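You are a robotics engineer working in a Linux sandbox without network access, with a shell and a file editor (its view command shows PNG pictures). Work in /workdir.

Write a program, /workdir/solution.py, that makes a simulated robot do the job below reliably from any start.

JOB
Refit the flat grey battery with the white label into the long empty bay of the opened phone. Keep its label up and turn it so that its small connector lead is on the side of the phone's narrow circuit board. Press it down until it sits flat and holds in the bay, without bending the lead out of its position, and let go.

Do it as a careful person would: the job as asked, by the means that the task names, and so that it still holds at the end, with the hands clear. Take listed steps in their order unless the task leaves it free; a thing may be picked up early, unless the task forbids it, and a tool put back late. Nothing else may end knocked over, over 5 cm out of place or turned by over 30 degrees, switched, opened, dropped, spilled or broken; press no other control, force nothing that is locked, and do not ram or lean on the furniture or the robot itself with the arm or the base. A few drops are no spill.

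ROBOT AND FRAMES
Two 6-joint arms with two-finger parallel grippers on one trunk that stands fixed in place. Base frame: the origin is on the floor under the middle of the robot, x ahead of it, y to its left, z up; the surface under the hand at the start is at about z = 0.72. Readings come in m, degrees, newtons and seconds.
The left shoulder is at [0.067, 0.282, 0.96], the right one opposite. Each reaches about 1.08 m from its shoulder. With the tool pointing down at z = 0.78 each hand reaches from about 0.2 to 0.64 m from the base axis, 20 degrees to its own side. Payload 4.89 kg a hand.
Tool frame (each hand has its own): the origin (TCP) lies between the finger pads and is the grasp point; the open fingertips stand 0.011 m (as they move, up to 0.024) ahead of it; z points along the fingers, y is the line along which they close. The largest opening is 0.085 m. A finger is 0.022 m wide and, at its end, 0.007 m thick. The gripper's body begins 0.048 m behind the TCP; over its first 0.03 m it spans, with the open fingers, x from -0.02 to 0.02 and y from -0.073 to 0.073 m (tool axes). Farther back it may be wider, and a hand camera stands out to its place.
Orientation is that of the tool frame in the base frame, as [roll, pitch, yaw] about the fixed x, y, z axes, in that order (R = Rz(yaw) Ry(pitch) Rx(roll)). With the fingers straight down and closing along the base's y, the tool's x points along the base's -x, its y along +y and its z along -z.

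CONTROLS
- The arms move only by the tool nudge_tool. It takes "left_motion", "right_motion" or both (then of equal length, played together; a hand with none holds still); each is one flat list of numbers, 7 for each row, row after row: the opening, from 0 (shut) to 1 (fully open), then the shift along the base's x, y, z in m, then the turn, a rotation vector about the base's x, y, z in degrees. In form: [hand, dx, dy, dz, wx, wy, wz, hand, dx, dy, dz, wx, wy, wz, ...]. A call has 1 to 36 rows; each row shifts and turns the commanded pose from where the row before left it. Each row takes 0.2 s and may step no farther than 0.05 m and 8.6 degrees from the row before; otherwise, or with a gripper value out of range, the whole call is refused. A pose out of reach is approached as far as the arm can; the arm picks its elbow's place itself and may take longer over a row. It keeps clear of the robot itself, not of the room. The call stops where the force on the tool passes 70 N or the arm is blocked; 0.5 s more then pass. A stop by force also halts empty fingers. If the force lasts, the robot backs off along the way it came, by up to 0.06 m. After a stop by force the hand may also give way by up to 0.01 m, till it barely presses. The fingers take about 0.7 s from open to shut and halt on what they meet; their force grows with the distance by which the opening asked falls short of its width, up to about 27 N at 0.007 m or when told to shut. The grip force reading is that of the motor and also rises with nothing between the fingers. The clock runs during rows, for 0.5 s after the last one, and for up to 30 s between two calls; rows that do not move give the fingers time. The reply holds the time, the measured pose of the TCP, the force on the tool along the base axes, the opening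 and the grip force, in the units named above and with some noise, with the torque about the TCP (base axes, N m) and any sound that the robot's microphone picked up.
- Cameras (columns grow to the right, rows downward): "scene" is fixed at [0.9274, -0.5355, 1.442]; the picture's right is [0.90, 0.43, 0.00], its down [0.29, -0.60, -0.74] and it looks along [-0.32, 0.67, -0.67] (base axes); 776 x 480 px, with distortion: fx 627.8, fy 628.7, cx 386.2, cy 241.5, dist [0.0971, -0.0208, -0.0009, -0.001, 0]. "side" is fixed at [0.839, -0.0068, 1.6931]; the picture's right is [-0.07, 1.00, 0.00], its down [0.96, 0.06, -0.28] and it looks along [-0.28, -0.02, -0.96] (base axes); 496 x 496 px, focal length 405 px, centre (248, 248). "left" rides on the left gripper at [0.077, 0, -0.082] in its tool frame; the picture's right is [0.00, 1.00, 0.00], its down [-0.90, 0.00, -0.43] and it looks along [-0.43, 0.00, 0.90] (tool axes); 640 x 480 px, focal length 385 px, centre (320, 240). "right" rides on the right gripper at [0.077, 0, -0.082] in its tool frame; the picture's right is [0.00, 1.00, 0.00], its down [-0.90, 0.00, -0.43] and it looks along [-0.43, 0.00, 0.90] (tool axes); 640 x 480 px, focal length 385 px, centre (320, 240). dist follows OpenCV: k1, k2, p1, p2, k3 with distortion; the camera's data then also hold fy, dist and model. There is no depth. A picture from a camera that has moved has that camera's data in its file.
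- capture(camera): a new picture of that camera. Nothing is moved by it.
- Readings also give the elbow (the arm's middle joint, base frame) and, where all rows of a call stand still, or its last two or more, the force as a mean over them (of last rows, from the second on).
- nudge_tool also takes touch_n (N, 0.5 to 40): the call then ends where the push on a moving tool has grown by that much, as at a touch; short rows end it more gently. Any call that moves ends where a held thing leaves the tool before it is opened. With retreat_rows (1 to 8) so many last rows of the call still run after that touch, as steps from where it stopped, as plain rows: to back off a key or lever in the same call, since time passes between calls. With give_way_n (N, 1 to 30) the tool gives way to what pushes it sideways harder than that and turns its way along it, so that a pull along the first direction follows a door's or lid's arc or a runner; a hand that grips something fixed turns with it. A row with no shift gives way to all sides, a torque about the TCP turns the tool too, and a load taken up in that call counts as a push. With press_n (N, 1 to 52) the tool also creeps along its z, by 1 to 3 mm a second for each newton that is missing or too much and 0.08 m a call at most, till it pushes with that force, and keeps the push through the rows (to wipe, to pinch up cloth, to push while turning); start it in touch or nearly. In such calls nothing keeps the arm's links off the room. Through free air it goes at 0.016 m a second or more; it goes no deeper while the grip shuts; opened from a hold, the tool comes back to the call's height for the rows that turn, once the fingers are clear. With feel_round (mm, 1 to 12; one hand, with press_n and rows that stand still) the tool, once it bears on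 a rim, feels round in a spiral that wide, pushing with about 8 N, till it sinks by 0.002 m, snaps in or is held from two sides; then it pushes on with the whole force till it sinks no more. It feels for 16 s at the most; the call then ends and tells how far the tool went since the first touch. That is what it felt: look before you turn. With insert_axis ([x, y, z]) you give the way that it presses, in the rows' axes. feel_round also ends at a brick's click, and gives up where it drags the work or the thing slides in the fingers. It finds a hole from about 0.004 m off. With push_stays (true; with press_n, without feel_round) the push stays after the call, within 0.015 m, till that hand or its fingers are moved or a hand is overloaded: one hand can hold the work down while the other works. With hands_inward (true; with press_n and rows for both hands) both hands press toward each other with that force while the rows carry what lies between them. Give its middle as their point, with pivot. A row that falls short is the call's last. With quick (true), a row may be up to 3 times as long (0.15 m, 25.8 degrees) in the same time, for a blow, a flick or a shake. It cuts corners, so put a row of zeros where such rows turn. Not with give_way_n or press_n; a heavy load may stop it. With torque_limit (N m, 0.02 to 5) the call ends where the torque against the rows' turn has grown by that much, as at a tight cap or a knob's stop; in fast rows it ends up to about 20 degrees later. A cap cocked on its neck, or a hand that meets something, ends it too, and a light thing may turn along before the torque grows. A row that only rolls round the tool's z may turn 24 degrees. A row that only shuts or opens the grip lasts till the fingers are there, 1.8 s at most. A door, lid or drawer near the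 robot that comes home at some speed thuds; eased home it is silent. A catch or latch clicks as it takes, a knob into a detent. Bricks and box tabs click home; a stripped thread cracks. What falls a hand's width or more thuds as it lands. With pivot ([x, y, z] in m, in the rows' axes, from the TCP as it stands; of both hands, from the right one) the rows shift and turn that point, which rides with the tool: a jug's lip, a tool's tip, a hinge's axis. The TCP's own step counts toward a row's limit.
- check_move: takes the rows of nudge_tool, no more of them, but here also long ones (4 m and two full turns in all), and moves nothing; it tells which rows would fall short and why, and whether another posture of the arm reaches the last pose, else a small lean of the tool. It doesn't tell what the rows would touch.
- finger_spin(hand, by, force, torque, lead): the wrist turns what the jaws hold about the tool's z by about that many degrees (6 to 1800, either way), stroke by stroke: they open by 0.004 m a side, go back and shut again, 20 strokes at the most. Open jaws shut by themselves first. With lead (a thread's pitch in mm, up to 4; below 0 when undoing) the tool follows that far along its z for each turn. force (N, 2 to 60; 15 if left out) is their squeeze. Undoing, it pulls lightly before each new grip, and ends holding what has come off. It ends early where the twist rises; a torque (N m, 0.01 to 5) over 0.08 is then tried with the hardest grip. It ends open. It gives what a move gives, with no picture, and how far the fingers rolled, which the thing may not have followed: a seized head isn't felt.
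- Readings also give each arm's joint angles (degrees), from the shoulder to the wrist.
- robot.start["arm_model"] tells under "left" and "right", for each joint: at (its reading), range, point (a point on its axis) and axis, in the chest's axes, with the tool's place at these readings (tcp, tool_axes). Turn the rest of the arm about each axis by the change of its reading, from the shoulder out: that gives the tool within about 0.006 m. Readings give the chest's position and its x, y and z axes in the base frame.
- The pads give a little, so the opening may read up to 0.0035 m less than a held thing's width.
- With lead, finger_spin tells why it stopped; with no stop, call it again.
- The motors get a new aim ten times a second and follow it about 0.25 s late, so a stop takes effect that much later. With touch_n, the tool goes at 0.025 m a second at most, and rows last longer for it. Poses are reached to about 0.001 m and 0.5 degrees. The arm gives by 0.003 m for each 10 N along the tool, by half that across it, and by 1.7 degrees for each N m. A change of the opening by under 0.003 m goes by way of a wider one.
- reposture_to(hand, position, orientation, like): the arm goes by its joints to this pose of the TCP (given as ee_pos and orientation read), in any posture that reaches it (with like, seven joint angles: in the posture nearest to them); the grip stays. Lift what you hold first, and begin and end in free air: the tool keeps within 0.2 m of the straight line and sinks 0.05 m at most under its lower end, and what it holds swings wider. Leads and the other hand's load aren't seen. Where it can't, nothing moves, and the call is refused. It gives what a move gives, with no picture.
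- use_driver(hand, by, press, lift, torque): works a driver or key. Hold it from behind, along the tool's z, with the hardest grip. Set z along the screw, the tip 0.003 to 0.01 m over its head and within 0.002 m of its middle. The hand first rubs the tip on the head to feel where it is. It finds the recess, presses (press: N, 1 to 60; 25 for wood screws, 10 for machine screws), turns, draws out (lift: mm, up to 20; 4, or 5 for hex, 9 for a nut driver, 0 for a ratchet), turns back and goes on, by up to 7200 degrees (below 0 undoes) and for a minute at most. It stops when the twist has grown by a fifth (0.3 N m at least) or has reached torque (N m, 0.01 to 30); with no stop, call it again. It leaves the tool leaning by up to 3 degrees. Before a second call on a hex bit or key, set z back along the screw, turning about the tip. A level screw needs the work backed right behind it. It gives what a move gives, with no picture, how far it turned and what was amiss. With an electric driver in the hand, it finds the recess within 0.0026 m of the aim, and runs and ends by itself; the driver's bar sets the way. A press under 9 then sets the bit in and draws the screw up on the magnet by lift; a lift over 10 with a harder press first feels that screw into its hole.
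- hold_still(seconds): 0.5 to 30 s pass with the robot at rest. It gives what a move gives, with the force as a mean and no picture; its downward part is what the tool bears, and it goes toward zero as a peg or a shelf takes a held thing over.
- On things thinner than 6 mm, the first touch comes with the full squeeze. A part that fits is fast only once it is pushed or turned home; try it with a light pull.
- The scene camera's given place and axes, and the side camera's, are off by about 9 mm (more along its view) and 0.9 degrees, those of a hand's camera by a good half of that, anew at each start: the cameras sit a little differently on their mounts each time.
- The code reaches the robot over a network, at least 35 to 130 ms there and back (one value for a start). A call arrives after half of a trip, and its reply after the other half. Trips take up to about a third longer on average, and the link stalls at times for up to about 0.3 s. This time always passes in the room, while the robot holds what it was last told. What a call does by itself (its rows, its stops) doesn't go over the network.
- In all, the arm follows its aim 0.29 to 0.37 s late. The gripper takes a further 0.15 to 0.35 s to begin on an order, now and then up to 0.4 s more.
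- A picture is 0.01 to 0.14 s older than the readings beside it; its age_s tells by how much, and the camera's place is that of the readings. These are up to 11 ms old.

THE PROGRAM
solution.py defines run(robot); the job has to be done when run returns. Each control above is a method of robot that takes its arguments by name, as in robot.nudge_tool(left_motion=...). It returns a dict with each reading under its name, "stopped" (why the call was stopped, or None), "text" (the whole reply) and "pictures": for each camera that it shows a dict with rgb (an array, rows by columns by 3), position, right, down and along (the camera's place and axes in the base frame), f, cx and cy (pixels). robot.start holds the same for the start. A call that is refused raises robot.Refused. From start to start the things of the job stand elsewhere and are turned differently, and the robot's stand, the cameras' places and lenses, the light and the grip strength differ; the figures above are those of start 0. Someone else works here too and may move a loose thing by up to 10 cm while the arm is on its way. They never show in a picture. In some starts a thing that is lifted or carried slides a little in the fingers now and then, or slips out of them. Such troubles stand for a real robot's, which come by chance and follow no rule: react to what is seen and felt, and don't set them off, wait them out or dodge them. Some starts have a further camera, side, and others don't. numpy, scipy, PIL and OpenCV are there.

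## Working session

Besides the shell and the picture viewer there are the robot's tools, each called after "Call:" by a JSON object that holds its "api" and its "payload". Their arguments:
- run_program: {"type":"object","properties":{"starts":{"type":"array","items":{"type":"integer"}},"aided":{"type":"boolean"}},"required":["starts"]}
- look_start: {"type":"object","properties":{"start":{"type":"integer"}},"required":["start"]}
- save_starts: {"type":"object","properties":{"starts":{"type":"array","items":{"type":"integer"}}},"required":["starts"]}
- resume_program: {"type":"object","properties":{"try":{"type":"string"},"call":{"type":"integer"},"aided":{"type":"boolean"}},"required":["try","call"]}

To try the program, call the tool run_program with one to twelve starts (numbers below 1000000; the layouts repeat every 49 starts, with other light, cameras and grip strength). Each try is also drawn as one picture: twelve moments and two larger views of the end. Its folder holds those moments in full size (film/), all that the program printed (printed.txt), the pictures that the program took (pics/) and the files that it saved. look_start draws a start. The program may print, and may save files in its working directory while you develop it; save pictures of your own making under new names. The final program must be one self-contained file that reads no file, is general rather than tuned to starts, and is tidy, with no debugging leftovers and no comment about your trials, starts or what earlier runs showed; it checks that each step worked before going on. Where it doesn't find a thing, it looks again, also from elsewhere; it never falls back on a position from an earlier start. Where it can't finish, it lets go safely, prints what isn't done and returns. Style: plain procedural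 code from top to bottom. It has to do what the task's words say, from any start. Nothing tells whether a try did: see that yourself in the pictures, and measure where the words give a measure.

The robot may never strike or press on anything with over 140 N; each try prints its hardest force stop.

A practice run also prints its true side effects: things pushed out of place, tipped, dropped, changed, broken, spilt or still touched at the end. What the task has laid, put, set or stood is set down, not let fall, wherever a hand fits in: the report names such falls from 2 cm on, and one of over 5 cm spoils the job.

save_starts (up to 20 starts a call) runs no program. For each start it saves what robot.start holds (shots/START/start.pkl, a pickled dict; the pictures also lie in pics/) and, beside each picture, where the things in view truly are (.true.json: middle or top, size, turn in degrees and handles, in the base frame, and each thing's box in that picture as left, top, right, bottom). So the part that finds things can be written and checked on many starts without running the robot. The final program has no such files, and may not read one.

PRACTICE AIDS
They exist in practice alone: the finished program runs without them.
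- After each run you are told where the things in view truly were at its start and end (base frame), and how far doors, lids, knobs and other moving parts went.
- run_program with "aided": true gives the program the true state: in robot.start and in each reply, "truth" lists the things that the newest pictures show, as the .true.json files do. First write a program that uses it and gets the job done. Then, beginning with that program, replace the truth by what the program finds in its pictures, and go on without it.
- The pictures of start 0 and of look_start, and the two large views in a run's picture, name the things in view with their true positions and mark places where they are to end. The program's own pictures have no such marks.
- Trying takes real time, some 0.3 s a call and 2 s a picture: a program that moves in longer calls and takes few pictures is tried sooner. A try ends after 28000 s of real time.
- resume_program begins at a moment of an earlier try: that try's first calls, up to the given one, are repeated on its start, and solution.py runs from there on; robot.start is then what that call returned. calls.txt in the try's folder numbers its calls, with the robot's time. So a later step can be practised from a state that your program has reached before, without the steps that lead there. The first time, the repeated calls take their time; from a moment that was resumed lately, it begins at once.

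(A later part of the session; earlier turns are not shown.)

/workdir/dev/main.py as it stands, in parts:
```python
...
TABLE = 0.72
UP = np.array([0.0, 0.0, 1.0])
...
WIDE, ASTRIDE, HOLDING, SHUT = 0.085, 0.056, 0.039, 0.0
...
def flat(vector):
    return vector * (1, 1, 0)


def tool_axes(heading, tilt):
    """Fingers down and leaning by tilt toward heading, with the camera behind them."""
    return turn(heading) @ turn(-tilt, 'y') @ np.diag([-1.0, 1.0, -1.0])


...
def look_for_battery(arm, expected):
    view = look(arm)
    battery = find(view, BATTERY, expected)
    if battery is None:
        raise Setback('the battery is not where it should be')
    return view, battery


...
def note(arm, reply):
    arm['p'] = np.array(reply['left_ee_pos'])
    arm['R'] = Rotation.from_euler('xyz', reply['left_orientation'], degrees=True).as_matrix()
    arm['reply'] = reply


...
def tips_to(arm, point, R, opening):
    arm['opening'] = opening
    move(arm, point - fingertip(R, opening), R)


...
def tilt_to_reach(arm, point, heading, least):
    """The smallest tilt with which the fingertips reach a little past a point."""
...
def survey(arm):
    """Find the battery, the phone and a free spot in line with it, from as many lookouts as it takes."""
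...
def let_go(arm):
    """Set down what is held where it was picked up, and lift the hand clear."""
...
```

```bash
cd /workdir/dev; cat exp_head.py; cat > exp_cover.py <<'E'

def run(robot):
    arm = {'robot': robot, 'opening': WIDE, 'lens': np.zeros(3), 'calibrated': False, 'jostled': False, 'seated': False}
    note(arm, robot.start)
    let_go(arm)
    battery, phone, spot = survey(arm)
    R = tool_axes(0, tilt_to_reach(arm, battery[0], 0, least=0))
    tips_to(arm, flat(battery[0]) + (TABLE + 0.06) * UP, R, SHUT)
    view, battery = look_for_battery(arm, battery)
    tips_to(arm, flat(battery[0]) + (0.02, 0.01, TABLE + 0.045), tool_axes(0, 12), SHUT)
    view, battery = look_for_battery(arm, battery)
    print('Done')
E
cat main.py exp_cover.py debug_tail.py > ../solution.py
```

```text
import numpy as np, pickle, json
from scipy.spatial.transform import Rotation as Rot
np.set_printoptions(suppress=True, linewidth=200)
def pose(r):
    return np.array(r['left_ee_pos']), Rot.from_euler('xyz', r['left_orientation'], degrees=True).as_matrix()
def tool(head, tilt, far=False):
    R = Rot.from_euler('z', head, degrees=True).as_matrix() @ Rot.from_euler('y', -tilt, degrees=True).as_matrix()
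    return R @ (np.diag([1, -1, -1.]) if far else np.diag([-1, 1, -1.]))
def show(tag, r):
    extra = [l for l in r['text'].split('\n') if not l.startswith(('left', 'right', 'chest', 'time'))]
    print(f"{r['time_s']:6.1f}", tag, r['left_ee_pos'], r['left_orientation'], 'F', r['left_force'], 'T', r['left_torque'], 'open', r['left_opening'], r['left_gripper_force'], r['stopped'], extra)
    return r
def move(robot, r, p, R, g, step=0.025, **kw):
    p0, R0 = pose(r)
    d = np.array(p) - p0; w = Rot.from_matrix(R @ R0.T).as_rotvec(degrees=True)
    n = int(max(1, np.ceil(np.linalg.norm(d) / step), np.ceil(np.linalg.norm(w) / 6)))
    r = robot.nudge_tool(left_motion=[g, *(d / n), *(w / n)] * n, **kw)
    return show(f'move {np.round(p,4)}', r)
def rel(robot, g, d, n=1, **kw):
    return show(f'rel {d} x{n}', robot.nudge_tool(left_motion=[g, *d, 0, 0, 0] * n, **kw))
LOG = []
def shot(robot, r, cam='left', tag=''):
    c = robot.capture(camera=cam)
    c = dict(c); c['r'] = {k: v for k, v in r.items() if k not in ('pictures', 'truth')}; c['tag'] = tag
    LOG.append(c)
    T = {t['name']: t for t in c.get('truth', [])}
    print('   shot', len(LOG) - 1, tag, [(n, T[n]['centre'], T[n].get('yaw'), T[n].get('tilt'), T[n].get('now'), T[n].get('foot_top_z')) for n in ('phone battery', 'opened phone', 'phone battery lead') if n in T])
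    if cam == 'left':
        p, R = pose(r); q = c['pictures']['left']
        print('      cam in tool', np.round(R.T @ (q['position'] - p) * 1000, 1), np.round(R.T @ q['along'], 4), q['age_s'])
    return T
def dump():
    pickle.dump(LOG, open('log.pkl', 'wb'))
def tip(w):
    return 0.011 - 0.044 + np.sqrt(0.0575**2 - (0.037 - (0.085 - w) / 2)**2)
```

Call:
{"api": "run_program", "payload": {"starts": [0,4,14,17,19,26,30,39,44,48,15,47], "aided": true}}

```text
start 0: the program ran to its end; ended at 20 s after 14 calls; force stops 0; side effects: none; picture: runs/025_start0/film.png
truly, at the start (base frame, m): opened phone middle [0.926, 0.035, 0.723], turned -4.0 degrees; navy curtain middle [0.674, -0.332, 1.033], its own corners [[0.654, -0.499, 0.153], [0.683, -0.158, 0.154], [0.687, -0.155, 1.91], [0.669, -0.5, 1.91]], 2% lying open; alcohol bottle cap middle [0.45, -0.05, 0.822], turned 90.0 degrees; alcohol bottle middle [0.45, -0.05, 0.766], turned 90.0 degrees; plastic spudger middle [0.55, 0.35, 0.723], turned 90.0 degrees; parts case handle middle [0.465, 0.1, 0.806], turned to -0.0 degrees (shut 0.0, open 178.0); parts case lid middle [0.45, 0.1, 0.792], turned to -0.0 degrees (shut 0.0, open 100.0); parts case latch middle [0.492, 0.1, 0.756], turned to 0.0 degrees (shut 0.0, open 80.0); teal precision screwdriver middle [0.55, 0.156, 0.728], turned 90.0 degrees; rosin block middle [0.446, 0.122, 0.731], turned 95.0 degrees; glass screen guard middle [0.702, 0.321, 0.72], turned 142.0 degrees; aluminium parts case middle [0.45, 0.1, 0.745], turned 90.0 degrees; driver swivel cap middle [0.55, 0.087, 0.726], turned to 0.0 degrees (shut 0.0, open 360.0); sealed cleaner tin middle [0.779, 0.223, 0.788], turned 83.0 degrees; spare flex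 board middle [0.438, 0.076, 0.736], turned 113.0 degrees; amber tape roll middle [0.444, 0.074, 0.729], turned 87.0 degrees
truly, at the end (base frame, m): opened phone middle [0.926, 0.035, 0.723], turned -4.0 degrees; phone battery middle [0.82, 0.07, 0.722], turned -90.0 degrees; battery cover middle [0.83, 0.134, 0.722], turned -14.0 degrees; phone battery lead middle [0.786, 0.097, 0.723], turned to -0.0 degrees (shut 0.0, open 95.0); phone display middle [0.827, 0.217, 0.792], turned 173.0 degrees; opening pick middle [0.922, 0.183, 0.72], turned 78.0 degrees; steel probe middle [0.912, 0.195, 0.722], turned 60.0 degrees; black mini screwdriver middle [0.918, 0.216, 0.724], turned 58.0 degrees; sealed cleaner tin middle [0.779, 0.223, 0.788], turned 83.0 degrees; toothpick middle [0.805, -0.065, 0.753], turned 90.0 degrees; antenna plate middle [0.993, 0.032, 0.725], turned -4.0 degrees; toothpick pot cap middle [0.809, -0.076, 0.784], turned 90.0 degrees; toothpick middle [0.809, -0.073, 0.753], turned 90.0 degrees; toothpick middle [0.804, -0.072, 0.753], turned 90.0 degrees; toothpick pot middle [0.809, -0.076, 0.752], turned 90.0 degrees; toothpick middle [0.819, -0.082, 0.753], turned 90.0 degrees
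truly, parts that move: parts case handle turns from 0 (shut) to 178 (open) degrees: -0 at the start, -0 to -0 on the way, -0 at the end; parts case lid turns from 0 (shut) to 100 (open) degrees: -0 at the start, -0 to -0 on the way, -0 at the end; parts case latch turns from 0 (shut) to 80 (open) degrees: 0 at the start, 0 to 0 on the way, 0 at the end; driver swivel cap turns from 0 (shut) to 360 (open) degrees: 0 at the start, 0 to 0 on the way, 0 at the end; phone battery lead turns from 0 (shut) to 95 (open) degrees: -0 at the start, -0 to -0 on the way, -0 at the end
Done

start 4: the program ran to its end; ended at 19 s after 14 calls; force stops 0; side effects: none; picture: runs/025_start4/film.png
truly, at the start (base frame, m): opened phone middle [0.927, -0.008, 0.723], turned 5.0 degrees; plastic spudger middle [0.55, 0.3, 0.723], turned 90.0 degrees; navy curtain middle [0.674, -0.382, 1.033], its own corners [[0.654, -0.549, 0.153], [0.683, -0.208, 0.154], [0.687, -0.205, 1.91], [0.669, -0.55, 1.91]], 2% lying open; glass screen guard middle [0.702, 0.271, 0.72], turned 142.0 degrees; alcohol bottle cap middle [0.45, -0.1, 0.822], turned 90.0 degrees; teal precision screwdriver middle [0.55, 0.106, 0.728], turned 90.0 degrees; parts case handle middle [0.465, 0.05, 0.806], turned to -0.0 degrees (shut 0.0, open 178.0); parts case lid middle [0.45, 0.05, 0.792], turned to -0.0 degrees (shut 0.0, open 100.0); sealed cleaner tin middle [0.779, 0.173, 0.788], turned 83.0 degrees; parts case latch middle [0.492, 0.05, 0.756], turned to 0.0 degrees (shut 0.0, open 80.0); repair book cover middle [0.695, 0.438, 0.734], turned to -0.0 degrees (shut 0.0, open 180.0); repair book middle [0.695, 0.438, 0.727], turned 86.0 degrees; rosin block middle [0.446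, 0.072, 0.731], turned 95.0 degrees; driver swivel cap middle [0.55, 0.037, 0.726], turned to 0.0 degrees (shut 0.0, open 360.0); aluminium parts case middle [0.45, 0.05, 0.745], turned 90.0 degrees; alcohol bottle middle [0.45, -0.1, 0.766], turned 90.0 degrees
truly, at the end (base frame, m): opened phone middle [0.927, -0.008, 0.723], turned 5.0 degrees; phone battery middle [0.82, 0.02, 0.722], turned -90.0 degrees; battery cover middle [0.816, 0.064, 0.724], turned -8.0 degrees; phone battery lead middle [0.786, 0.047, 0.723], turned to -0.0 degrees (shut 0.0, open 95.0); phone display middle [0.827, 0.167, 0.792], turned 173.0 degrees; opening pick middle [0.922, 0.133, 0.72], turned 78.0 degrees; steel probe middle [0.912, 0.145, 0.722], turned 60.0 degrees; black mini screwdriver middle [0.918, 0.166, 0.724], turned 58.0 degrees; toothpick pot cap middle [0.809, -0.126, 0.784], turned 90.0 degrees; antenna plate middle [0.994, 0.0, 0.725], turned 5.0 degrees; toothpick pot middle [0.809, -0.126, 0.752], turned 90.0 degrees; toothpick middle [0.819, -0.132, 0.753], turned 90.0 degrees; sealed cleaner tin middle [0.779, 0.173, 0.788], turned 83.0 degrees; toothpick middle [0.8, -0.129, 0.753], turned 90.0 degrees; toothpick middle [0.814, -0.136, 0.753], turned 90.0 degrees; camera bracket middle [0.996, -0.028, 0.725], turned 6.0 degrees
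truly, parts that move: parts case handle turns from 0 (shut) to 178 (open) degrees: -0 at the start, -0 to -0 on the way, -0 at the end; parts case lid turns from 0 (shut) to 100 (open) degrees: -0 at the start, -0 to -0 on the way, -0 at the end; parts case latch turns from 0 (shut) to 80 (open) degrees: 0 at the start, 0 to 0 on the way, 0 at the end; repair book cover turns from 0 (shut) to 180 (open) degrees: -0 at the start, -0 to -0 on the way, -0 at the end; driver swivel cap turns from 0 (shut) to 360 (open) degrees: 0 at the start, 0 to 0 on the way, 0 at the end; phone battery lead turns from 0 (shut) to 95 (open) degrees: -0 at the start, -0 to -0 on the way, -0 at the end
Done

start 14: the program ran to its end; ended at 19 s after 14 calls; force stops 0; side effects: none; picture: runs/025_start14/film.png
truly, at the start (base frame, m): opened phone middle [0.97, 0.026, 0.723], turned 15.0 degrees; navy curtain middle [0.674, -0.383, 1.033], its own corners [[0.654, -0.552, 0.153], [0.686, -0.211, 0.154], [0.687, -0.205, 1.91], [0.669, -0.55, 1.91]], 2% lying open; plastic spudger middle [0.55, 0.3, 0.723], turned 90.0 degrees; glass screen guard middle [0.702, 0.271, 0.72], turned 142.0 degrees; repair book cover middle [0.695, 0.438, 0.734], turned to -0.0 degrees (shut 0.0, open 180.0); repair book middle [0.695, 0.438, 0.727], turned 86.0 degrees; alcohol bottle cap middle [0.45, -0.1, 0.822], turned 90.0 degrees; sealed cleaner tin middle [0.779, 0.173, 0.788], turned 83.0 degrees; white wiping rag middle [0.793, 0.313, 0.724], its own corners [[0.793, 0.214, 0.721], [0.729, 0.306, 0.721], [0.796, 0.407, 0.721], [0.731, 0.321, 0.723]], 58% lying open; teal precision screwdriver middle [0.55, 0.106, 0.728], turned 90.0 degrees; steel parts dish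 middle [0.64, 0.555, 0.728], turned 90.0 degrees; parts case handle middle [0.465, 0.05, 0.806], turned to -0.0 degrees (shut 0.0, open 178.0); alcohol bottle middle [0.45, -0.1, 0.766], turned 90.0 degrees; parts case lid middle [0.45, 0.05, 0.792], turned to -0.0 degrees (shut 0.0, open 100.0); parts case latch middle [0.492, 0.05, 0.756], turned to 0.0 degrees (shut 0.0, open 80.0); phone display middle [0.827, 0.167, 0.792], turned 173.0 degrees
truly, at the end (base frame, m): opened phone middle [0.97, 0.026, 0.723], turned 15.0 degrees; phone battery middle [0.82, 0.02, 0.722], turned -90.0 degrees; battery cover middle [0.849, 0.079, 0.72], turned 1.0 degrees; phone battery lead middle [0.786, 0.047, 0.723], turned to -0.0 degrees (shut 0.0, open 95.0); phone display middle [0.827, 0.167, 0.792], turned 173.0 degrees; opening pick middle [0.922, 0.133, 0.72], turned 78.0 degrees; steel probe middle [0.912, 0.145, 0.722], turned 60.0 degrees; black mini screwdriver middle [0.918, 0.166, 0.724], turned 58.0 degrees; navy curtain middle [0.674, -0.383, 1.033], its own corners [[0.654, -0.551, 0.153], [0.686, -0.21, 0.154], [0.687, -0.205, 1.91], [0.669, -0.55, 1.91]], 2% lying open; sealed cleaner tin middle [0.779, 0.173, 0.788], turned 83.0 degrees; toothpick pot cap middle [0.809, -0.126, 0.784], turned 90.0 degrees; toothpick middle [0.804, -0.122, 0.753], turned 90.0 degrees; toothpick pot middle [0.809, -0.126, 0.752], turned 90.0 degrees; toothpick middle [0.819, -0.132, 0.753], turned 90.0 degrees; toothpick middle [0.806, -0.13, 0.753], turned 90.0 degrees; toothpick middle [0.8, -0.129, 0.753], turned 90.0 degrees
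truly, parts that move: repair book cover turns from 0 (shut) to 180 (open) degrees: -0 at the start, -0 to -0 on the way, -0 at the end; parts case handle turns from 0 (shut) to 178 (open) degrees: -0 at the start, -0 to -0 on the way, -0 at the end; parts case lid turns from 0 (shut) to 100 (open) degrees: -0 at the start, -0 to -0 on the way, -0 at the end; parts case latch turns from 0 (shut) to 80 (open) degrees: 0 at the start, 0 to 0 on the way, 0 at the end; lamp lower arm turns from -15 (shut) to 35 (open) degrees: -0 at the start, -0 to -0 on the way, -0 at the end; driver swivel cap turns from 0 (shut) to 360 (open) degrees: 0 at the start, 0 to 0 on the way, 0 at the end; phone battery lead turns from 0 (shut) to 95 (open) degrees: -0 at the start, -0 to -0 on the way, -0 at the end
Done

start 17: the program ran to its end; ended at 17 s after 14 calls; force stops 0; side effects: none; picture: runs/025_start17/film.png
truly, at the start (base frame, m): opened phone middle [0.85, 0.063, 0.723], turned 10.0 degrees; lamp lower arm middle [0.789, 0.358, 0.942], turned to -0.0 degrees (shut -15.0, open 35.0); sealed cleaner tin middle [0.679, 0.223, 0.788], turned 83.0 degrees; phone display middle [0.727, 0.217, 0.792], turned 173.0 degrees; alcohol bottle cap middle [0.35, -0.05, 0.822], turned 90.0 degrees; nipper handle middle [0.737, 0.29, 0.728], turned to -0.0 degrees (shut 0.0, open 28.0); lamp swivel middle [0.768, 0.388, 0.767], turned to -0.0 degrees (shut -70.0, open 70.0); glass screen guard middle [0.602, 0.321, 0.72], turned 142.0 degrees; white wiping rag middle [0.693, 0.363, 0.724], its own corners [[0.693, 0.264, 0.721], [0.629, 0.356, 0.721], [0.696, 0.457, 0.721], [0.631, 0.371, 0.723]], 58% lying open; steel nippers middle [0.761, 0.27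, 0.723], turned 90.0 degrees; black flex board middle [0.758, 0.286, 0.721], turned 90.0 degrees; navy curtain middle [0.574, -0.332, 1.033], its own corners [[0.554, -0.499, 0.153], [0.583, -0.158, 0.154], [0.587, -0.155, 1.91], [0.569, -0.5, 1.91]], 2% lying open; suction cup middle [0.775, 0.249, 0.726], turned 90.0 degrees; alcohol bottle middle [0.35, -0.05, 0.766], turned 90.0 degrees; tweezer leaf middle [0.813, 0.268, 0.724], turned to -0.0 degrees (shut 0.0, open 3.0); pink tweezers middle [0.818, 0.275, 0.72], turned 53.0 degrees
truly, at the end (base frame, m): opened phone middle [0.85, 0.063, 0.723], turned 10.0 degrees; phone battery middle [0.72, 0.07, 0.722], turned -90.0 degrees; battery cover middle [0.734, 0.127, 0.724], turned -3.0 degrees; phone battery lead middle [0.686, 0.097, 0.723], turned to -0.0 degrees (shut 0.0, open 95.0); phone display middle [0.727, 0.217, 0.792], turned 173.0 degrees; opening pick middle [0.822, 0.183, 0.72], turned 78.0 degrees; steel probe middle [0.812, 0.195, 0.722], turned 60.0 degrees; black mini screwdriver middle [0.818, 0.216, 0.724], turned 58.0 degrees; toothpick middle [0.705, -0.065, 0.753], turned 90.0 degrees; sealed cleaner tin middle [0.679, 0.223, 0.788], turned 83.0 degrees; toothpick pot cap middle [0.709, -0.076, 0.784], turned 90.0 degrees; toothpick middle [0.709, -0.073, 0.753], turned 90.0 degrees; toothpick middle [0.704, -0.072, 0.753], turned 90.0 degrees; toothpick pot middle [0.709, -0.076, 0.752], turned 90.0 degrees; toothpick middle [0.719, -0.082, 0.753], turned 90.0 degrees; toothpick middle [0.706, -0.08, 0.753], turned 90.0 degrees
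truly, parts that move: lamp lower arm turns from -15 (shut) to 35 (open) degrees: -0 at the start, -0 to -0 on the way, -0 at the end; nipper handle turns from 0 (shut) to 28 (open) degrees: -0 at the start, -0 to -0 on the way, -0 at the end; lamp swivel turns from -70 (shut) to 70 (open) degrees: -0 at the start, -0 to -0 on the way, -0 at the end; tweezer leaf turns from 0 (shut) to 3 (open) degrees: -0 at the start, -0 to -0 on the way, -0 at the end; lamp upper arm turns from -30 (shut) to 30 (open) degrees: -0 at the start, -0 to -0 on the way, -0 at the end; phone battery lead turns from 0 (shut) to 95 (open) degrees: -0 at the start, -0 to -0 on the way, -0 at the end
Done

start 19: the program ran to its end; ended at 17 s after 14 calls; force stops 0; side effects: none; picture: runs/025_start19/film.png
truly, at the start (base frame, m): opened phone middle [0.88, -0.046, 0.723], turned 2.0 degrees; navy curtain middle [0.624, -0.432, 1.033], its own corners [[0.605, -0.599, 0.153], [0.633, -0.258, 0.154], [0.637, -0.255, 1.91], [0.619, -0.6, 1.91]], 2% lying open; lamp lower arm middle [0.839, 0.258, 0.942], turned to -0.0 degrees (shut -15.0, open 35.0); sealed cleaner tin middle [0.729, 0.124, 0.788], turned 83.0 degrees; phone display middle [0.777, 0.118, 0.792], turned 173.0 degrees; glass screen guard middle [0.652, 0.221, 0.72], turned 142.0 degrees; white wiping rag middle [0.743, 0.263, 0.724], its own corners [[0.743, 0.165, 0.721], [0.678, 0.257, 0.721], [0.746, 0.357, 0.721], [0.681, 0.271, 0.723]], 58% lying open; lamp swivel middle [0.818, 0.288, 0.767], turned to -0.0 degrees (shut -70.0, open 70.0); alcohol bottle cap middle [0.4, -0.15, 0.822], turned 90.0 degrees; nipper handle middle [0.787, 0.19, 0.728], turned to -0.0 degrees (shut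 0.0, open 28.0); repair book cover middle [0.645, 0.388, 0.734], turned to -0.0 degrees (shut 0.0, open 180.0); repair book middle [0.645, 0.388, 0.727], turned 86.0 degrees; black flex board middle [0.808, 0.187, 0.721], turned 90.0 degrees; steel nippers middle [0.811, 0.17, 0.723], turned 90.0 degrees; plastic spudger middle [0.5, 0.25, 0.723], turned 90.0 degrees; alcohol bottle middle [0.4, -0.15, 0.766], turned 90.0 degrees
truly, at the end (base frame, m): opened phone middle [0.88, -0.046, 0.723], turned 2.0 degrees; phone battery middle [0.77, -0.03, 0.722], turned -90.0 degrees; battery cover middle [0.774, 0.033, 0.723], turned -11.0 degrees; phone battery lead middle [0.736, -0.003, 0.723], turned to -0.0 degrees (shut 0.0, open 95.0); phone display middle [0.777, 0.118, 0.792], turned 173.0 degrees; opening pick middle [0.872, 0.083, 0.72], turned 78.0 degrees; steel probe middle [0.862, 0.095, 0.722], turned 60.0 degrees; black mini screwdriver middle [0.868, 0.117, 0.724], turned 58.0 degrees; sealed cleaner tin middle [0.729, 0.124, 0.788], turned 83.0 degrees; toothpick middle [0.755, -0.165, 0.753], turned 90.0 degrees; antenna plate middle [0.947, -0.041, 0.725], turned 2.0 degrees; toothpick pot cap middle [0.759, -0.176, 0.784], turned 90.0 degrees; toothpick middle [0.759, -0.172, 0.753], turned 90.0 degrees; toothpick middle [0.754, -0.172, 0.753], turned 90.0 degrees; camera bracket middle [0.948, -0.07, 0.725], turned 2.0 degrees; rear camera module middle [0.945, -0.069, 0.723], turned 2.0 degrees
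truly, parts that move: lamp lower arm turns from -15 (shut) to 35 (open) degrees: -0 at the start, -0 to -0 on the way, -0 at the end; lamp swivel turns from -70 (shut) to 70 (open) degrees: -0 at the start, -0 to -0 on the way, -0 at the end; nipper handle turns from 0 (shut) to 28 (open) degrees: -0 at the start, -0 to -0 on the way, -0 at the end; repair book cover turns from 0 (shut) to 180 (open) degrees: -0 at the start, -0 to -0 on the way, -0 at the end; phone battery lead turns from 0 (shut) to 95 (open) degrees: -0 at the start, -0 to -0 on the way, -0 at the end; parts case handle turns from 0 (shut) to 178 (open) degrees: -0 at the start, -0 to -0 on the way, -0 at the end; driver swivel cap turns from 0 (shut) to 360 (open) degrees: 0 at the start, 0 to 0 on the way, 0 at the end; parts case latch turns from 0 (shut) to 80 (open) degrees: 0 at the start, 0 to 0 on the way, 0 at the end
Done

start 26: the program ran to its end; ended at 17 s after 14 calls; force stops 0; side effects: none; picture: runs/025_start26/film.png
truly, at the start (base frame, m): opened phone middle [0.922, 0.007, 0.723], turned 22.0 degrees; lamp lower arm middle [0.839, 0.308, 0.942], turned to -0.0 degrees (shut -15.0, open 35.0); sealed cleaner tin middle [0.729, 0.173, 0.788], turned 83.0 degrees; phone display middle [0.777, 0.167, 0.792], turned 173.0 degrees; navy curtain middle [0.624, -0.382, 1.033], its own corners [[0.604, -0.549, 0.153], [0.633, -0.208, 0.154], [0.637, -0.205, 1.91], [0.619, -0.55, 1.91]], 2% lying open; glass screen guard middle [0.652, 0.271, 0.72], turned 142.0 degrees; alcohol bottle cap middle [0.4, -0.1, 0.822], turned 90.0 degrees; white wiping rag middle [0.743, 0.313, 0.724], its own corners [[0.743, 0.214, 0.721], [0.679, 0.306, 0.721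], [0.746, 0.407, 0.721], [0.681, 0.321, 0.723]], 58% lying open; lamp swivel middle [0.818, 0.338, 0.767], turned to -0.0 degrees (shut -70.0, open 70.0); nipper handle middle [0.787, 0.24, 0.728], turned to -0.0 degrees (shut 0.0, open 28.0); steel nippers middle [0.811, 0.22, 0.723], turned 90.0 degrees; black flex board middle [0.808, 0.236, 0.721], turned 90.0 degrees; suction cup middle [0.825, 0.199, 0.726], turned 90.0 degrees; alcohol bottle middle [0.4, -0.1, 0.766], turned 90.0 degrees; lamp upper arm middle [0.864, 0.254, 1.186], turned to -0.0 degrees (shut -30.0, open 30.0); repair book cover middle [0.645, 0.438, 0.734], turned to -0.0 degrees (shut 0.0, open 180.0)
truly, at the end (base frame, m): opened phone middle [0.922, 0.007, 0.723], turned 22.0 degrees; battery cover middle [0.797, 0.045, 0.723], turned -33.0 degrees; phone battery middle [0.77, 0.02, 0.722], turned -90.0 degrees; phone battery lead middle [0.736, 0.047, 0.723], turned to -0.0 degrees (shut 0.0, open 95.0); phone display middle [0.777, 0.167, 0.792], turned 173.0 degrees; opening pick middle [0.872, 0.133, 0.72], turned 78.0 degrees; toothpick middle [0.768, -0.119, 0.753], turned 90.0 degrees; steel probe middle [0.862, 0.145, 0.722], turned 60.0 degrees; black mini screwdriver middle [0.868, 0.166, 0.724], turned 58.0 degrees; sealed cleaner tin middle [0.729, 0.173, 0.788], turned 83.0 degrees; toothpick pot cap middle [0.759, -0.126, 0.784], turned 90.0 degrees; toothpick middle [0.769, -0.127, 0.753], turned 90.0 degrees; toothpick pot middle [0.759, -0.126, 0.752], turned 90.0 degrees; toothpick middle [0.769, -0.132, 0.753], turned 90.0 degrees; toothpick middle [0.764, -0.136, 0.753], turned 90.0 degrees; sim tray middle [0.861, -0.128, 0.746], turned 96.0 degrees
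truly, parts that move: lamp lower arm turns from -15 (shut) to 35 (open) degrees: -0 at the start, -0 to -0 on the way, -0 at the end; lamp swivel turns from -70 (shut) to 70 (open) degrees: -0 at the start, -0 to -0 on the way, -0 at the end; nipper handle turns from 0 (shut) to 28 (open) degrees: -0 at the start, -0 to -0 on the way, -0 at the end; lamp upper arm turns from -30 (shut) to 30 (open) degrees: -0 at the start, -0 to -0 on the way, -0 at the end; repair book cover turns from 0 (shut) to 180 (open) degrees: -0 at the start, -0 to -0 on the way, -0 at the end; phone battery lead turns from 0 (shut) to 95 (open) degrees: -0 at the start, -0 to -0 on the way, -0 at the end; parts case handle turns from 0 (shut) to 178 (open) degrees: -0 at the start, -0 to -0 on the way, -0 at the end; driver swivel cap turns from 0 (shut) to 360 (open) degrees: 0 at the start, 0 to 0 on the way, 0 at the end
Done

start 30: the program ran to its end; ended at 18 s after 14 calls; force stops 0; side effects: none; picture: runs/025_start30/film.png
truly, at the start (base frame, m): opened phone middle [0.833, -0.065, 0.723], turned -8.0 degrees; lamp lower arm middle [0.789, 0.258, 0.942], turned to -0.0 degrees (shut -15.0, open 35.0); lamp swivel middle [0.768, 0.288, 0.767], turned to -0.0 degrees (shut -70.0, open 70.0); alcohol bottle cap middle [0.35, -0.15, 0.822], turned 90.0 degrees; navy curtain middle [0.574, -0.432, 1.033], its own corners [[0.554, -0.599, 0.153], [0.583, -0.258, 0.154], [0.587, -0.255, 1.91], [0.569, -0.6, 1.91]], 2% lying open; desk lamp middle [0.807, 0.277, 0.739], turned 90.0 degrees; white wiping rag middle [0.693, 0.263, 0.724], its own corners [[0.693, 0.164, 0.721], [0.629, 0.256, 0.721], [0.696, 0.357, 0.721], [0.631, 0.271, 0.723]],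 58% lying open; alcohol bottle middle [0.35, -0.15, 0.766], turned 90.0 degrees; phone display middle [0.727, 0.117, 0.792], turned 173.0 degrees; nipper handle middle [0.737, 0.19, 0.728], turned to -0.0 degrees (shut 0.0, open 28.0); toothpick pot cap middle [0.709, -0.176, 0.784], turned 90.0 degrees; sealed cleaner tin middle [0.679, 0.123, 0.788], turned 83.0 degrees; black flex board middle [0.758, 0.186, 0.721], turned 90.0 degrees; red dust cloth middle [0.81, 0.439, 0.725], its own corners [[0.767, 0.365, 0.729], [0.768, 0.366, 0.73], [0.849, 0.366, 0.731], [0.854, 0.368, 0.723]], 18% lying open; toothpick middle [0.7, -0.179, 0.753], turned 90.0 degrees; blue eraser middle [0.881, 0.365, 0.724], turned 86.0 degrees
truly, at the end (base frame, m): opened phone middle [0.833, -0.065, 0.723], turned -8.0 degrees; phone battery middle [0.72, -0.03, 0.722], turned -90.0 degrees; battery cover middle [0.742, 0.03, 0.724], turned -24.0 degrees; phone battery lead middle [0.686, -0.003, 0.723], turned to -0.0 degrees (shut 0.0, open 95.0); phone display middle [0.727, 0.117, 0.792], turned 173.0 degrees; toothpick middle [0.705, -0.165, 0.753], turned 90.0 degrees; opening pick middle [0.822, 0.083, 0.72], turned 78.0 degrees; steel probe middle [0.812, 0.095, 0.722], turned 60.0 degrees; black mini screwdriver middle [0.818, 0.116, 0.724], turned 58.0 degrees; toothpick pot cap middle [0.709, -0.176, 0.784], turned 90.0 degrees; toothpick middle [0.709, -0.173, 0.753], turned 90.0 degrees; toothpick middle [0.704, -0.172, 0.753], turned 90.0 degrees; sealed cleaner tin middle [0.679, 0.123, 0.788], turned 83.0 degrees; toothpick pot middle [0.709, -0.176, 0.752], turned 90.0 degrees; toothpick middle [0.719, -0.182, 0.753], turned 90.0 degrees; toothpick middle [0.706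, -0.18, 0.753], turned 90.0 degrees
truly, parts that move: lamp lower arm turns from -15 (shut) to 35 (open) degrees: -0 at the start, -0 to -0 on the way, -0 at the end; lamp swivel turns from -70 (shut) to 70 (open) degrees: -0 at the start, -0 to -0 on the way, -0 at the end; nipper handle turns from 0 (shut) to 28 (open) degrees: -0 at the start, -0 to -0 on the way, -0 at the end; phone battery lead turns from 0 (shut) to 95 (open) degrees: -0 at the start, -0 to -0 on the way, -0 at the end
Done

start 39: the program ran to its end; ended at 18 s after 14 calls; force stops 0; side effects: none; picture: runs/025_start39/film.png
truly, at the start (base frame, m): opened phone middle [0.905, 0.01, 0.723], turned 14.0 degrees; navy curtain middle [0.624, -0.382, 1.033], its own corners [[0.604, -0.549, 0.153], [0.633, -0.208, 0.154], [0.637, -0.205, 1.91], [0.619, -0.55, 1.91]], 2% lying open; lamp lower arm middle [0.839, 0.308, 0.942], turned to -0.0 degrees (shut -15.0, open 35.0); glass screen guard middle [0.652, 0.271, 0.72], turned 142.0 degrees; sealed cleaner tin middle [0.729, 0.173, 0.788], turned 83.0 degrees; repair book cover middle [0.645, 0.438, 0.734], turned to -0.0 degrees (shut 0.0, open 180.0); repair book middle [0.645, 0.438, 0.727], turned 86.0 degrees; plastic spudger middle [0.5, 0.3, 0.723], turned 90.0 degrees; white wiping rag middle [0.743, 0.313, 0.724], its own corners [[0.743, 0.214, 0.721], [0.679, 0.306, 0.721], [0.746, 0.407, 0.721], [0.681, 0.321, 0.723]], 58% lying open; alcohol bottle cap middle [0.4, -0.1, 0.822], turned 90.0 degrees; phone display middle [0.777, 0.167, 0.792], turned 173.0 degrees; lamp swivel middle [0.818, 0.338, 0.767], turned to -0.0 degrees (shut -70.0, open 70.0); nipper handle middle [0.787, 0.24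, 0.728], turned to -0.0 degrees (shut 0.0, open 28.0); black flex board middle [0.808, 0.236, 0.721], turned 90.0 degrees; alcohol bottle middle [0.4, -0.1, 0.766], turned 90.0 degrees; steel nippers middle [0.811, 0.22, 0.723], turned 90.0 degrees
truly, at the end (base frame, m): opened phone middle [0.905, 0.01, 0.723], turned 14.0 degrees; phone battery middle [0.77, 0.02, 0.722], turned -90.0 degrees; battery cover middle [0.785, 0.064, 0.724], turned 1.0 degrees; phone battery lead middle [0.736, 0.047, 0.723], turned to -0.0 degrees (shut 0.0, open 95.0); phone display middle [0.777, 0.167, 0.792], turned 173.0 degrees; opening pick middle [0.872, 0.133, 0.72], turned 78.0 degrees; steel probe middle [0.862, 0.145, 0.722], turned 60.0 degrees; black mini screwdriver middle [0.868, 0.166, 0.724], turned 58.0 degrees; toothpick pot cap middle [0.759, -0.126, 0.784], turned 90.0 degrees; toothpick middle [0.754, -0.122, 0.753], turned 90.0 degrees; sealed cleaner tin middle [0.729, 0.173, 0.788], turned 83.0 degrees; toothpick pot middle [0.759, -0.126, 0.752], turned 90.0 degrees; toothpick middle [0.769, -0.132, 0.753], turned 90.0 degrees; toothpick middle [0.756, -0.13, 0.753], turned 90.0 degrees; toothpick middle [0.75, -0.129, 0.753], turned 90.0 degrees; sim tray middle [0.861, -0.128, 0.746], turned 96.0 degrees
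truly, parts that move: lamp lower arm turns from -15 (shut) to 35 (open) degrees: -0 at the start, -0 to -0 on the way, -0 at the end; repair book cover turns from 0 (shut) to 180 (open) degrees: -0 at the start, -0 to -0 on the way, -0 at the end; lamp swivel turns from -70 (shut) to 70 (open) degrees: -0 at the start, -0 to -0 on the way, -0 at the end; nipper handle turns from 0 (shut) to 28 (open) degrees: -0 at the start, -0 to -0 on the way, -0 at the end; phone battery lead turns from 0 (shut) to 95 (open) degrees: -0 at the start, -0 to -0 on the way, -0 at the end; parts case handle turns from 0 (shut) to 178 (open) degrees: -0 at the start, -0 to -0 on the way, -0 at the end; driver swivel cap turns from 0 (shut) to 360 (open) degrees: 0 at the start, 0 to 0 on the way, 0 at the end; parts case latch turns from 0 (shut) to 80 (open) degrees: 0 at the start, 0 to 0 on the way, 0 at the end
Done

start 44: the program ran to its end; ended at 19 s after 14 calls; force stops 0; side effects: none; picture: runs/025_start44/film.png
truly, at the start (base frame, m): opened phone middle [0.937, -0.026, 0.723], turned 3.0 degrees; alcohol bottle cap middle [0.45, -0.15, 0.822], turned 90.0 degrees; alcohol bottle middle [0.45, -0.15, 0.766], turned 90.0 degrees; plastic spudger middle [0.55, 0.25, 0.723], turned 90.0 degrees; navy curtain middle [0.674, -0.432, 1.033], its own corners [[0.654, -0.599, 0.153], [0.683, -0.258, 0.154], [0.687, -0.255, 1.91], [0.669, -0.6, 1.91]], 2% lying open; glass screen guard middle [0.702, 0.221, 0.72], turned 142.0 degrees; repair book cover middle [0.695, 0.388, 0.734], turned to -0.0 degrees (shut 0.0, open 180.0); repair book middle [0.695, 0.388, 0.727], turned 86.0 degrees; toothpick pot cap middle [0.809, -0.176, 0.784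], turned 90.0 degrees; toothpick middle [0.8, -0.179, 0.753], turned 90.0 degrees; sealed cleaner tin middle [0.779, 0.123, 0.788], turned 83.0 degrees; toothpick middle [0.806, -0.18, 0.753], turned 90.0 degrees; toothpick middle [0.804, -0.172, 0.753], turned 90.0 degrees; parts case handle middle [0.465, 0.0, 0.806], turned to -0.0 degrees (shut 0.0, open 178.0); toothpick middle [0.805, -0.165, 0.753], turned 90.0 degrees; toothpick middle [0.809, -0.173, 0.753], turned 90.0 degrees
truly, at the end (base frame, m): opened phone middle [0.937, -0.026, 0.723], turned 3.0 degrees; phone battery middle [0.82, -0.03, 0.722], turned -90.0 degrees; phone battery lead middle [0.786, -0.003, 0.723], turned to -0.0 degrees (shut 0.0, open 95.0); battery cover middle [0.83, 0.051, 0.72], turned -11.0 degrees; phone display middle [0.827, 0.117, 0.792], turned 173.0 degrees; opening pick middle [0.922, 0.083, 0.72], turned 78.0 degrees; steel probe middle [0.912, 0.095, 0.722], turned 60.0 degrees; black mini screwdriver middle [0.918, 0.116, 0.724], turned 58.0 degrees; toothpick middle [0.805, -0.165, 0.753], turned 90.0 degrees; sealed cleaner tin middle [0.779, 0.123, 0.788], turned 83.0 degrees; toothpick pot cap middle [0.809, -0.176, 0.784], turned 90.0 degrees; toothpick middle [0.809, -0.173, 0.753], turned 90.0 degrees; toothpick middle [0.804, -0.172, 0.753], turned 90.0 degrees; toothpick pot middle [0.809, -0.176, 0.752], turned 90.0 degrees; toothpick middle [0.819, -0.182, 0.753], turned 90.0 degrees; toothpick middle [0.806, -0.18, 0.753], turned 90.0 degrees
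truly, parts that move: repair book cover turns from 0 (shut) to 180 (open) degrees: -0 at the start, -0 to -0 on the way, -0 at the end; parts case handle turns from 0 (shut) to 178 (open) degrees: -0 at the start, -0 to -0 on the way, -0 at the end; parts case lid turns from 0 (shut) to 100 (open) degrees: -0 at the start, -0 to -0 on the way, -0 at the end; parts case latch turns from 0 (shut) to 80 (open) degrees: 0 at the start, 0 to 0 on the way, 0 at the end; driver swivel cap turns from 0 (shut) to 360 (open) degrees: 0 at the start, 0 to 0 on the way, 0 at the end; phone battery lead turns from 0 (shut) to 95 (open) degrees: -0 at the start, -0 to -0 on the way, -0 at the end
Done

start 48: the program ran to its end; ended at 18 s after 14 calls; force stops 0; side effects: none; picture: runs/025_start48/film.png
truly, at the start (base frame, m): opened phone middle [0.912, 0.073, 0.723], turned 14.0 degrees; navy curtain middle [0.624, -0.332, 1.033], its own corners [[0.604, -0.499, 0.153], [0.633, -0.158, 0.154], [0.637, -0.155, 1.91], [0.619, -0.5, 1.91]], 2% lying open; alcohol bottle cap middle [0.4, -0.05, 0.822], turned 90.0 degrees; sealed cleaner tin middle [0.729, 0.223, 0.788], turned 83.0 degrees; lamp lower arm middle [0.839, 0.358, 0.942], turned to -0.0 degrees (shut -15.0, open 35.0); glass screen guard middle [0.652, 0.321, 0.72], turned 142.0 degrees; phone display middle [0.777, 0.217, 0.792], turned 173.0 degrees; plastic spudger middle [0.5, 0.35, 0.723], turned 90.0 degrees; alcohol bottle middle [0.4, -0.05, 0.766], turned 90.0 degrees; toothpick pot cap middle [0.759, -0.076, 0.784], turned 90.0 degrees; white wiping rag middle [0.743, 0.363, 0.724], its own corners [[0.743, 0.264, 0.721], [0.679, 0.356, 0.721], [0.746, 0.457, 0.721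], [0.681, 0.371, 0.723]], 58% lying open; teal precision screwdriver middle [0.5, 0.156, 0.728], turned 90.0 degrees; nipper handle middle [0.787, 0.29, 0.728], turned to -0.0 degrees (shut 0.0, open 28.0); repair book cover middle [0.645, 0.488, 0.734], turned to -0.0 degrees (shut 0.0, open 180.0); parts case handle middle [0.415, 0.1, 0.806], turned to -0.0 degrees (shut 0.0, open 178.0); lamp swivel middle [0.818, 0.388, 0.767], turned to -0.0 degrees (shut -70.0, open 70.0)
truly, at the end (base frame, m): opened phone middle [0.912, 0.073, 0.723], turned 14.0 degrees; phone battery middle [0.77, 0.07, 0.722], turned -90.0 degrees; battery cover middle [0.796, 0.13, 0.722], turned 42.0 degrees; phone battery lead middle [0.736, 0.097, 0.723], turned to -0.0 degrees (shut 0.0, open 95.0); phone display middle [0.777, 0.217, 0.792], turned 173.0 degrees; opening pick middle [0.872, 0.183, 0.72], turned 78.0 degrees; steel probe middle [0.862, 0.195, 0.722], turned 60.0 degrees; black mini screwdriver middle [0.868, 0.216, 0.724], turned 58.0 degrees; sealed cleaner tin middle [0.729, 0.223, 0.788], turned 83.0 degrees; toothpick middle [0.768, -0.069, 0.753], turned 90.0 degrees; toothpick pot cap middle [0.759, -0.076, 0.784], turned 90.0 degrees; toothpick middle [0.769, -0.077, 0.753], turned 90.0 degrees; toothpick pot middle [0.759, -0.076, 0.752], turned 90.0 degrees; toothpick middle [0.769, -0.082, 0.753], turned 90.0 degrees; toothpick middle [0.75, -0.079, 0.753], turned 90.0 degrees; cleaning toothbrush middle [0.863, 0.234, 0.725], turned -120.0 degrees
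truly, parts that move: lamp lower arm turns from -15 (shut) to 35 (open) degrees: -0 at the start, -0 to -0 on the way, -0 at the end; nipper handle turns from 0 (shut) to 28 (open) degrees: -0 at the start, -0 to -0 on the way, -0 at the end; repair book cover turns from 0 (shut) to 180 (open) degrees: -0 at the start, -0 to -0 on the way, -0 at the end; parts case handle turns from 0 (shut) to 178 (open) degrees: -0 at the start, -0 to -0 on the way, -0 at the end; lamp swivel turns from -70 (shut) to 70 (open) degrees: -0 at the start, -0 to -0 on the way, -0 at the end; phone battery lead turns from 0 (shut) to 95 (open) degrees: -0 at the start, -0 to -0 on the way, -0 at the end; driver swivel cap turns from 0 (shut) to 360 (open) degrees: 0 at the start, 0 to 0 on the way, 0 at the end; parts case latch turns from 0 (shut) to 80 (open) degrees: 0 at the start, 0 to 0 on the way, 0 at the end
Done

start 15: the program ran to its end; ended at 18 s after 14 calls; force stops 0; side effects: none; picture: runs/025_start15/film.png
truly, at the start (base frame, m): opened phone middle [0.957, -0.014, 0.723], turned -4.0 degrees; navy curtain middle [0.674, -0.382, 1.033], its own corners [[0.655, -0.549, 0.153], [0.683, -0.208, 0.154], [0.687, -0.205, 1.91], [0.669, -0.55, 1.91]], 2% lying open; alcohol bottle cap middle [0.45, -0.1, 0.822], turned 90.0 degrees; plastic spudger middle [0.55, 0.3, 0.723], turned 90.0 degrees; glass screen guard middle [0.702, 0.271, 0.72], turned 142.0 degrees; sealed cleaner tin middle [0.779, 0.174, 0.788], turned 83.0 degrees; alcohol bottle middle [0.45, -0.1, 0.766], turned 90.0 degrees; lamp lower arm middle [0.889, 0.308, 0.942], turned to -0.0 degrees (shut -15.0, open 35.0); repair book cover middle [0.695, 0.438, 0.734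], turned to -0.0 degrees (shut 0.0, open 180.0); repair book middle [0.695, 0.438, 0.727], turned 86.0 degrees; toothpick pot cap middle [0.809, -0.126, 0.784], turned 90.0 degrees; phone display middle [0.827, 0.168, 0.792], turned 173.0 degrees; white wiping rag middle [0.793, 0.313, 0.724], its own corners [[0.793, 0.215, 0.721], [0.728, 0.307, 0.721], [0.796, 0.407, 0.721], [0.731, 0.321, 0.723]], 58% lying open; teal precision screwdriver middle [0.55, 0.106, 0.728], turned 90.0 degrees; parts case handle middle [0.465, 0.05, 0.806], turned to -0.0 degrees (shut 0.0, open 178.0); toothpick pot middle [0.809, -0.126, 0.752], turned 90.0 degrees
truly, at the end (base frame, m): opened phone middle [0.957, -0.014, 0.723], turned -4.0 degrees; phone battery middle [0.82, 0.02, 0.722], turned -90.0 degrees; battery cover middle [0.859, 0.075, 0.72], turned -17.0 degrees; phone battery lead middle [0.786, 0.047, 0.723], turned to -0.0 degrees (shut 0.0, open 95.0); phone display middle [0.827, 0.168, 0.792], turned 173.0 degrees; opening pick middle [0.922, 0.133, 0.72], turned 78.0 degrees; steel probe middle [0.911, 0.145, 0.722], turned 60.0 degrees; black mini screwdriver middle [0.918, 0.167, 0.724], turned 58.0 degrees; toothpick pot cap middle [0.809, -0.126, 0.784], turned 90.0 degrees; sealed cleaner tin middle [0.779, 0.174, 0.788], turned 83.0 degrees; toothpick pot middle [0.809, -0.126, 0.752], turned 90.0 degrees; navy curtain middle [0.674, -0.382, 1.033], its own corners [[0.655, -0.549, 0.153], [0.683, -0.208, 0.154], [0.687, -0.205, 1.91], [0.669, -0.55, 1.91]], 2% lying open; sim tray middle [0.911, -0.127, 0.746], turned 96.0 degrees; sim card middle [0.915, -0.126, 0.747], turned 96.0 degrees; phone case middle [0.916, -0.13, 0.749], turned 133.0 degrees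; cleaning toothbrush middle [0.913, 0.185, 0.725], turned -120.0 degrees
truly, parts that move: lamp lower arm turns from -15 (shut) to 35 (open) degrees: -0 at the start, -0 to -0 on the way, -0 at the end; repair book cover turns from 0 (shut) to 180 (open) degrees: -0 at the start, -0 to -0 on the way, -0 at the end; parts case handle turns from 0 (shut) to 178 (open) degrees: -0 at the start, -0 to -0 on the way, -0 at the end; parts case latch turns from 0 (shut) to 80 (open) degrees: 0 at the start, 0 to 0 on the way, 0 at the end; parts case lid turns from 0 (shut) to 100 (open) degrees: -0 at the start, -0 to -0 on the way, -0 at the end; driver swivel cap turns from 0 (shut) to 360 (open) degrees: 0 at the start, 0 to 0 on the way, 0 at the end; phone battery lead turns from 0 (shut) to 95 (open) degrees: -0 at the start, -0 to -0 on the way, -0 at the end
Done

start 47: the program ran to its end; ended at 17 s after 14 calls; force stops 0; side effects: curtain is still touched; picture: runs/025_start47/film.png
truly, at the start (base frame, m): opened phone middle [0.86, 0.029, 0.723], turned -1.0 degrees; navy curtain middle [0.575, -0.333, 1.033], its own corners [[0.554, -0.501, 0.153], [0.585, -0.16, 0.154], [0.587, -0.155, 1.91], [0.569, -0.5, 1.91]], 2% lying open; sealed cleaner tin middle [0.679, 0.223, 0.788], turned 83.0 degrees; phone display middle [0.727, 0.217, 0.792], turned 173.0 degrees; toothpick pot cap middle [0.709, -0.076, 0.784], turned 90.0 degrees; alcohol bottle cap middle [0.35, -0.05, 0.822], turned 90.0 degrees; glass screen guard middle [0.602, 0.321, 0.72], turned 142.0 degrees; lamp lower arm middle [0.789, 0.358, 0.942], turned to -0.0 degrees (shut -15.0, open 35.0); toothpick middle [0.7, -0.079, 0.753], turned 90.0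 degrees; teal precision screwdriver middle [0.45, 0.156, 0.728], turned 90.0 degrees; toothpick middle [0.705, -0.065, 0.753], turned 90.0 degrees; parts case handle middle [0.365, 0.1, 0.806], turned to -0.0 degrees (shut 0.0, open 178.0); toothpick pot middle [0.709, -0.076, 0.752], turned 90.0 degrees; toothpick middle [0.719, -0.077, 0.753], turned 90.0 degrees; toothpick middle [0.718, -0.069, 0.753], turned 90.0 degrees; plastic spudger middle [0.45, 0.35, 0.723], turned 90.0 degrees
truly, at the end (base frame, m): opened phone middle [0.86, 0.029, 0.723], turned -1.0 degrees; phone battery middle [0.72, 0.07, 0.722], turned -90.0 degrees; battery cover middle [0.758, 0.112, 0.72], turned -14.0 degrees; phone battery lead middle [0.686, 0.097, 0.723], turned to -0.0 degrees (shut 0.0, open 95.0); phone display middle [0.727, 0.217, 0.792], turned 173.0 degrees; opening pick middle [0.822, 0.183, 0.72], turned 78.0 degrees; toothpick middle [0.705, -0.065, 0.753], turned 90.0 degrees; steel probe middle [0.812, 0.195, 0.722], turned 60.0 degrees; black mini screwdriver middle [0.818, 0.216, 0.724], turned 58.0 degrees; sealed cleaner tin middle [0.679, 0.223, 0.788], turned 83.0 degrees; toothpick pot cap middle [0.709, -0.076, 0.784], turned 90.0 degrees; toothpick middle [0.704, -0.072, 0.753], turned 90.0 degrees; toothpick pot middle [0.709, -0.076, 0.752], turned 90.0 degrees; toothpick middle [0.7, -0.079, 0.753], turned 90.0 degrees; sim tray middle [0.811, -0.078, 0.746], turned 96.0 degrees; sim card middle [0.815, -0.077, 0.747], turned 96.0 degrees
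truly, parts that move: lamp lower arm turns from -15 (shut) to 35 (open) degrees: -0 at the start, -0 to -0 on the way, -0 at the end; parts case handle turns from 0 (shut) to 178 (open) degrees: -0 at the start, -0 to -0 on the way, -0 at the end; phone battery lead turns from 0 (shut) to 95 (open) degrees: -0 at the start, -0 to -0 on the way, -0 at the end; driver swivel cap turns from 0 (shut) to 360 (open) degrees: 0 at the start, 0 to 0 on the way, 0 at the end
Done
```

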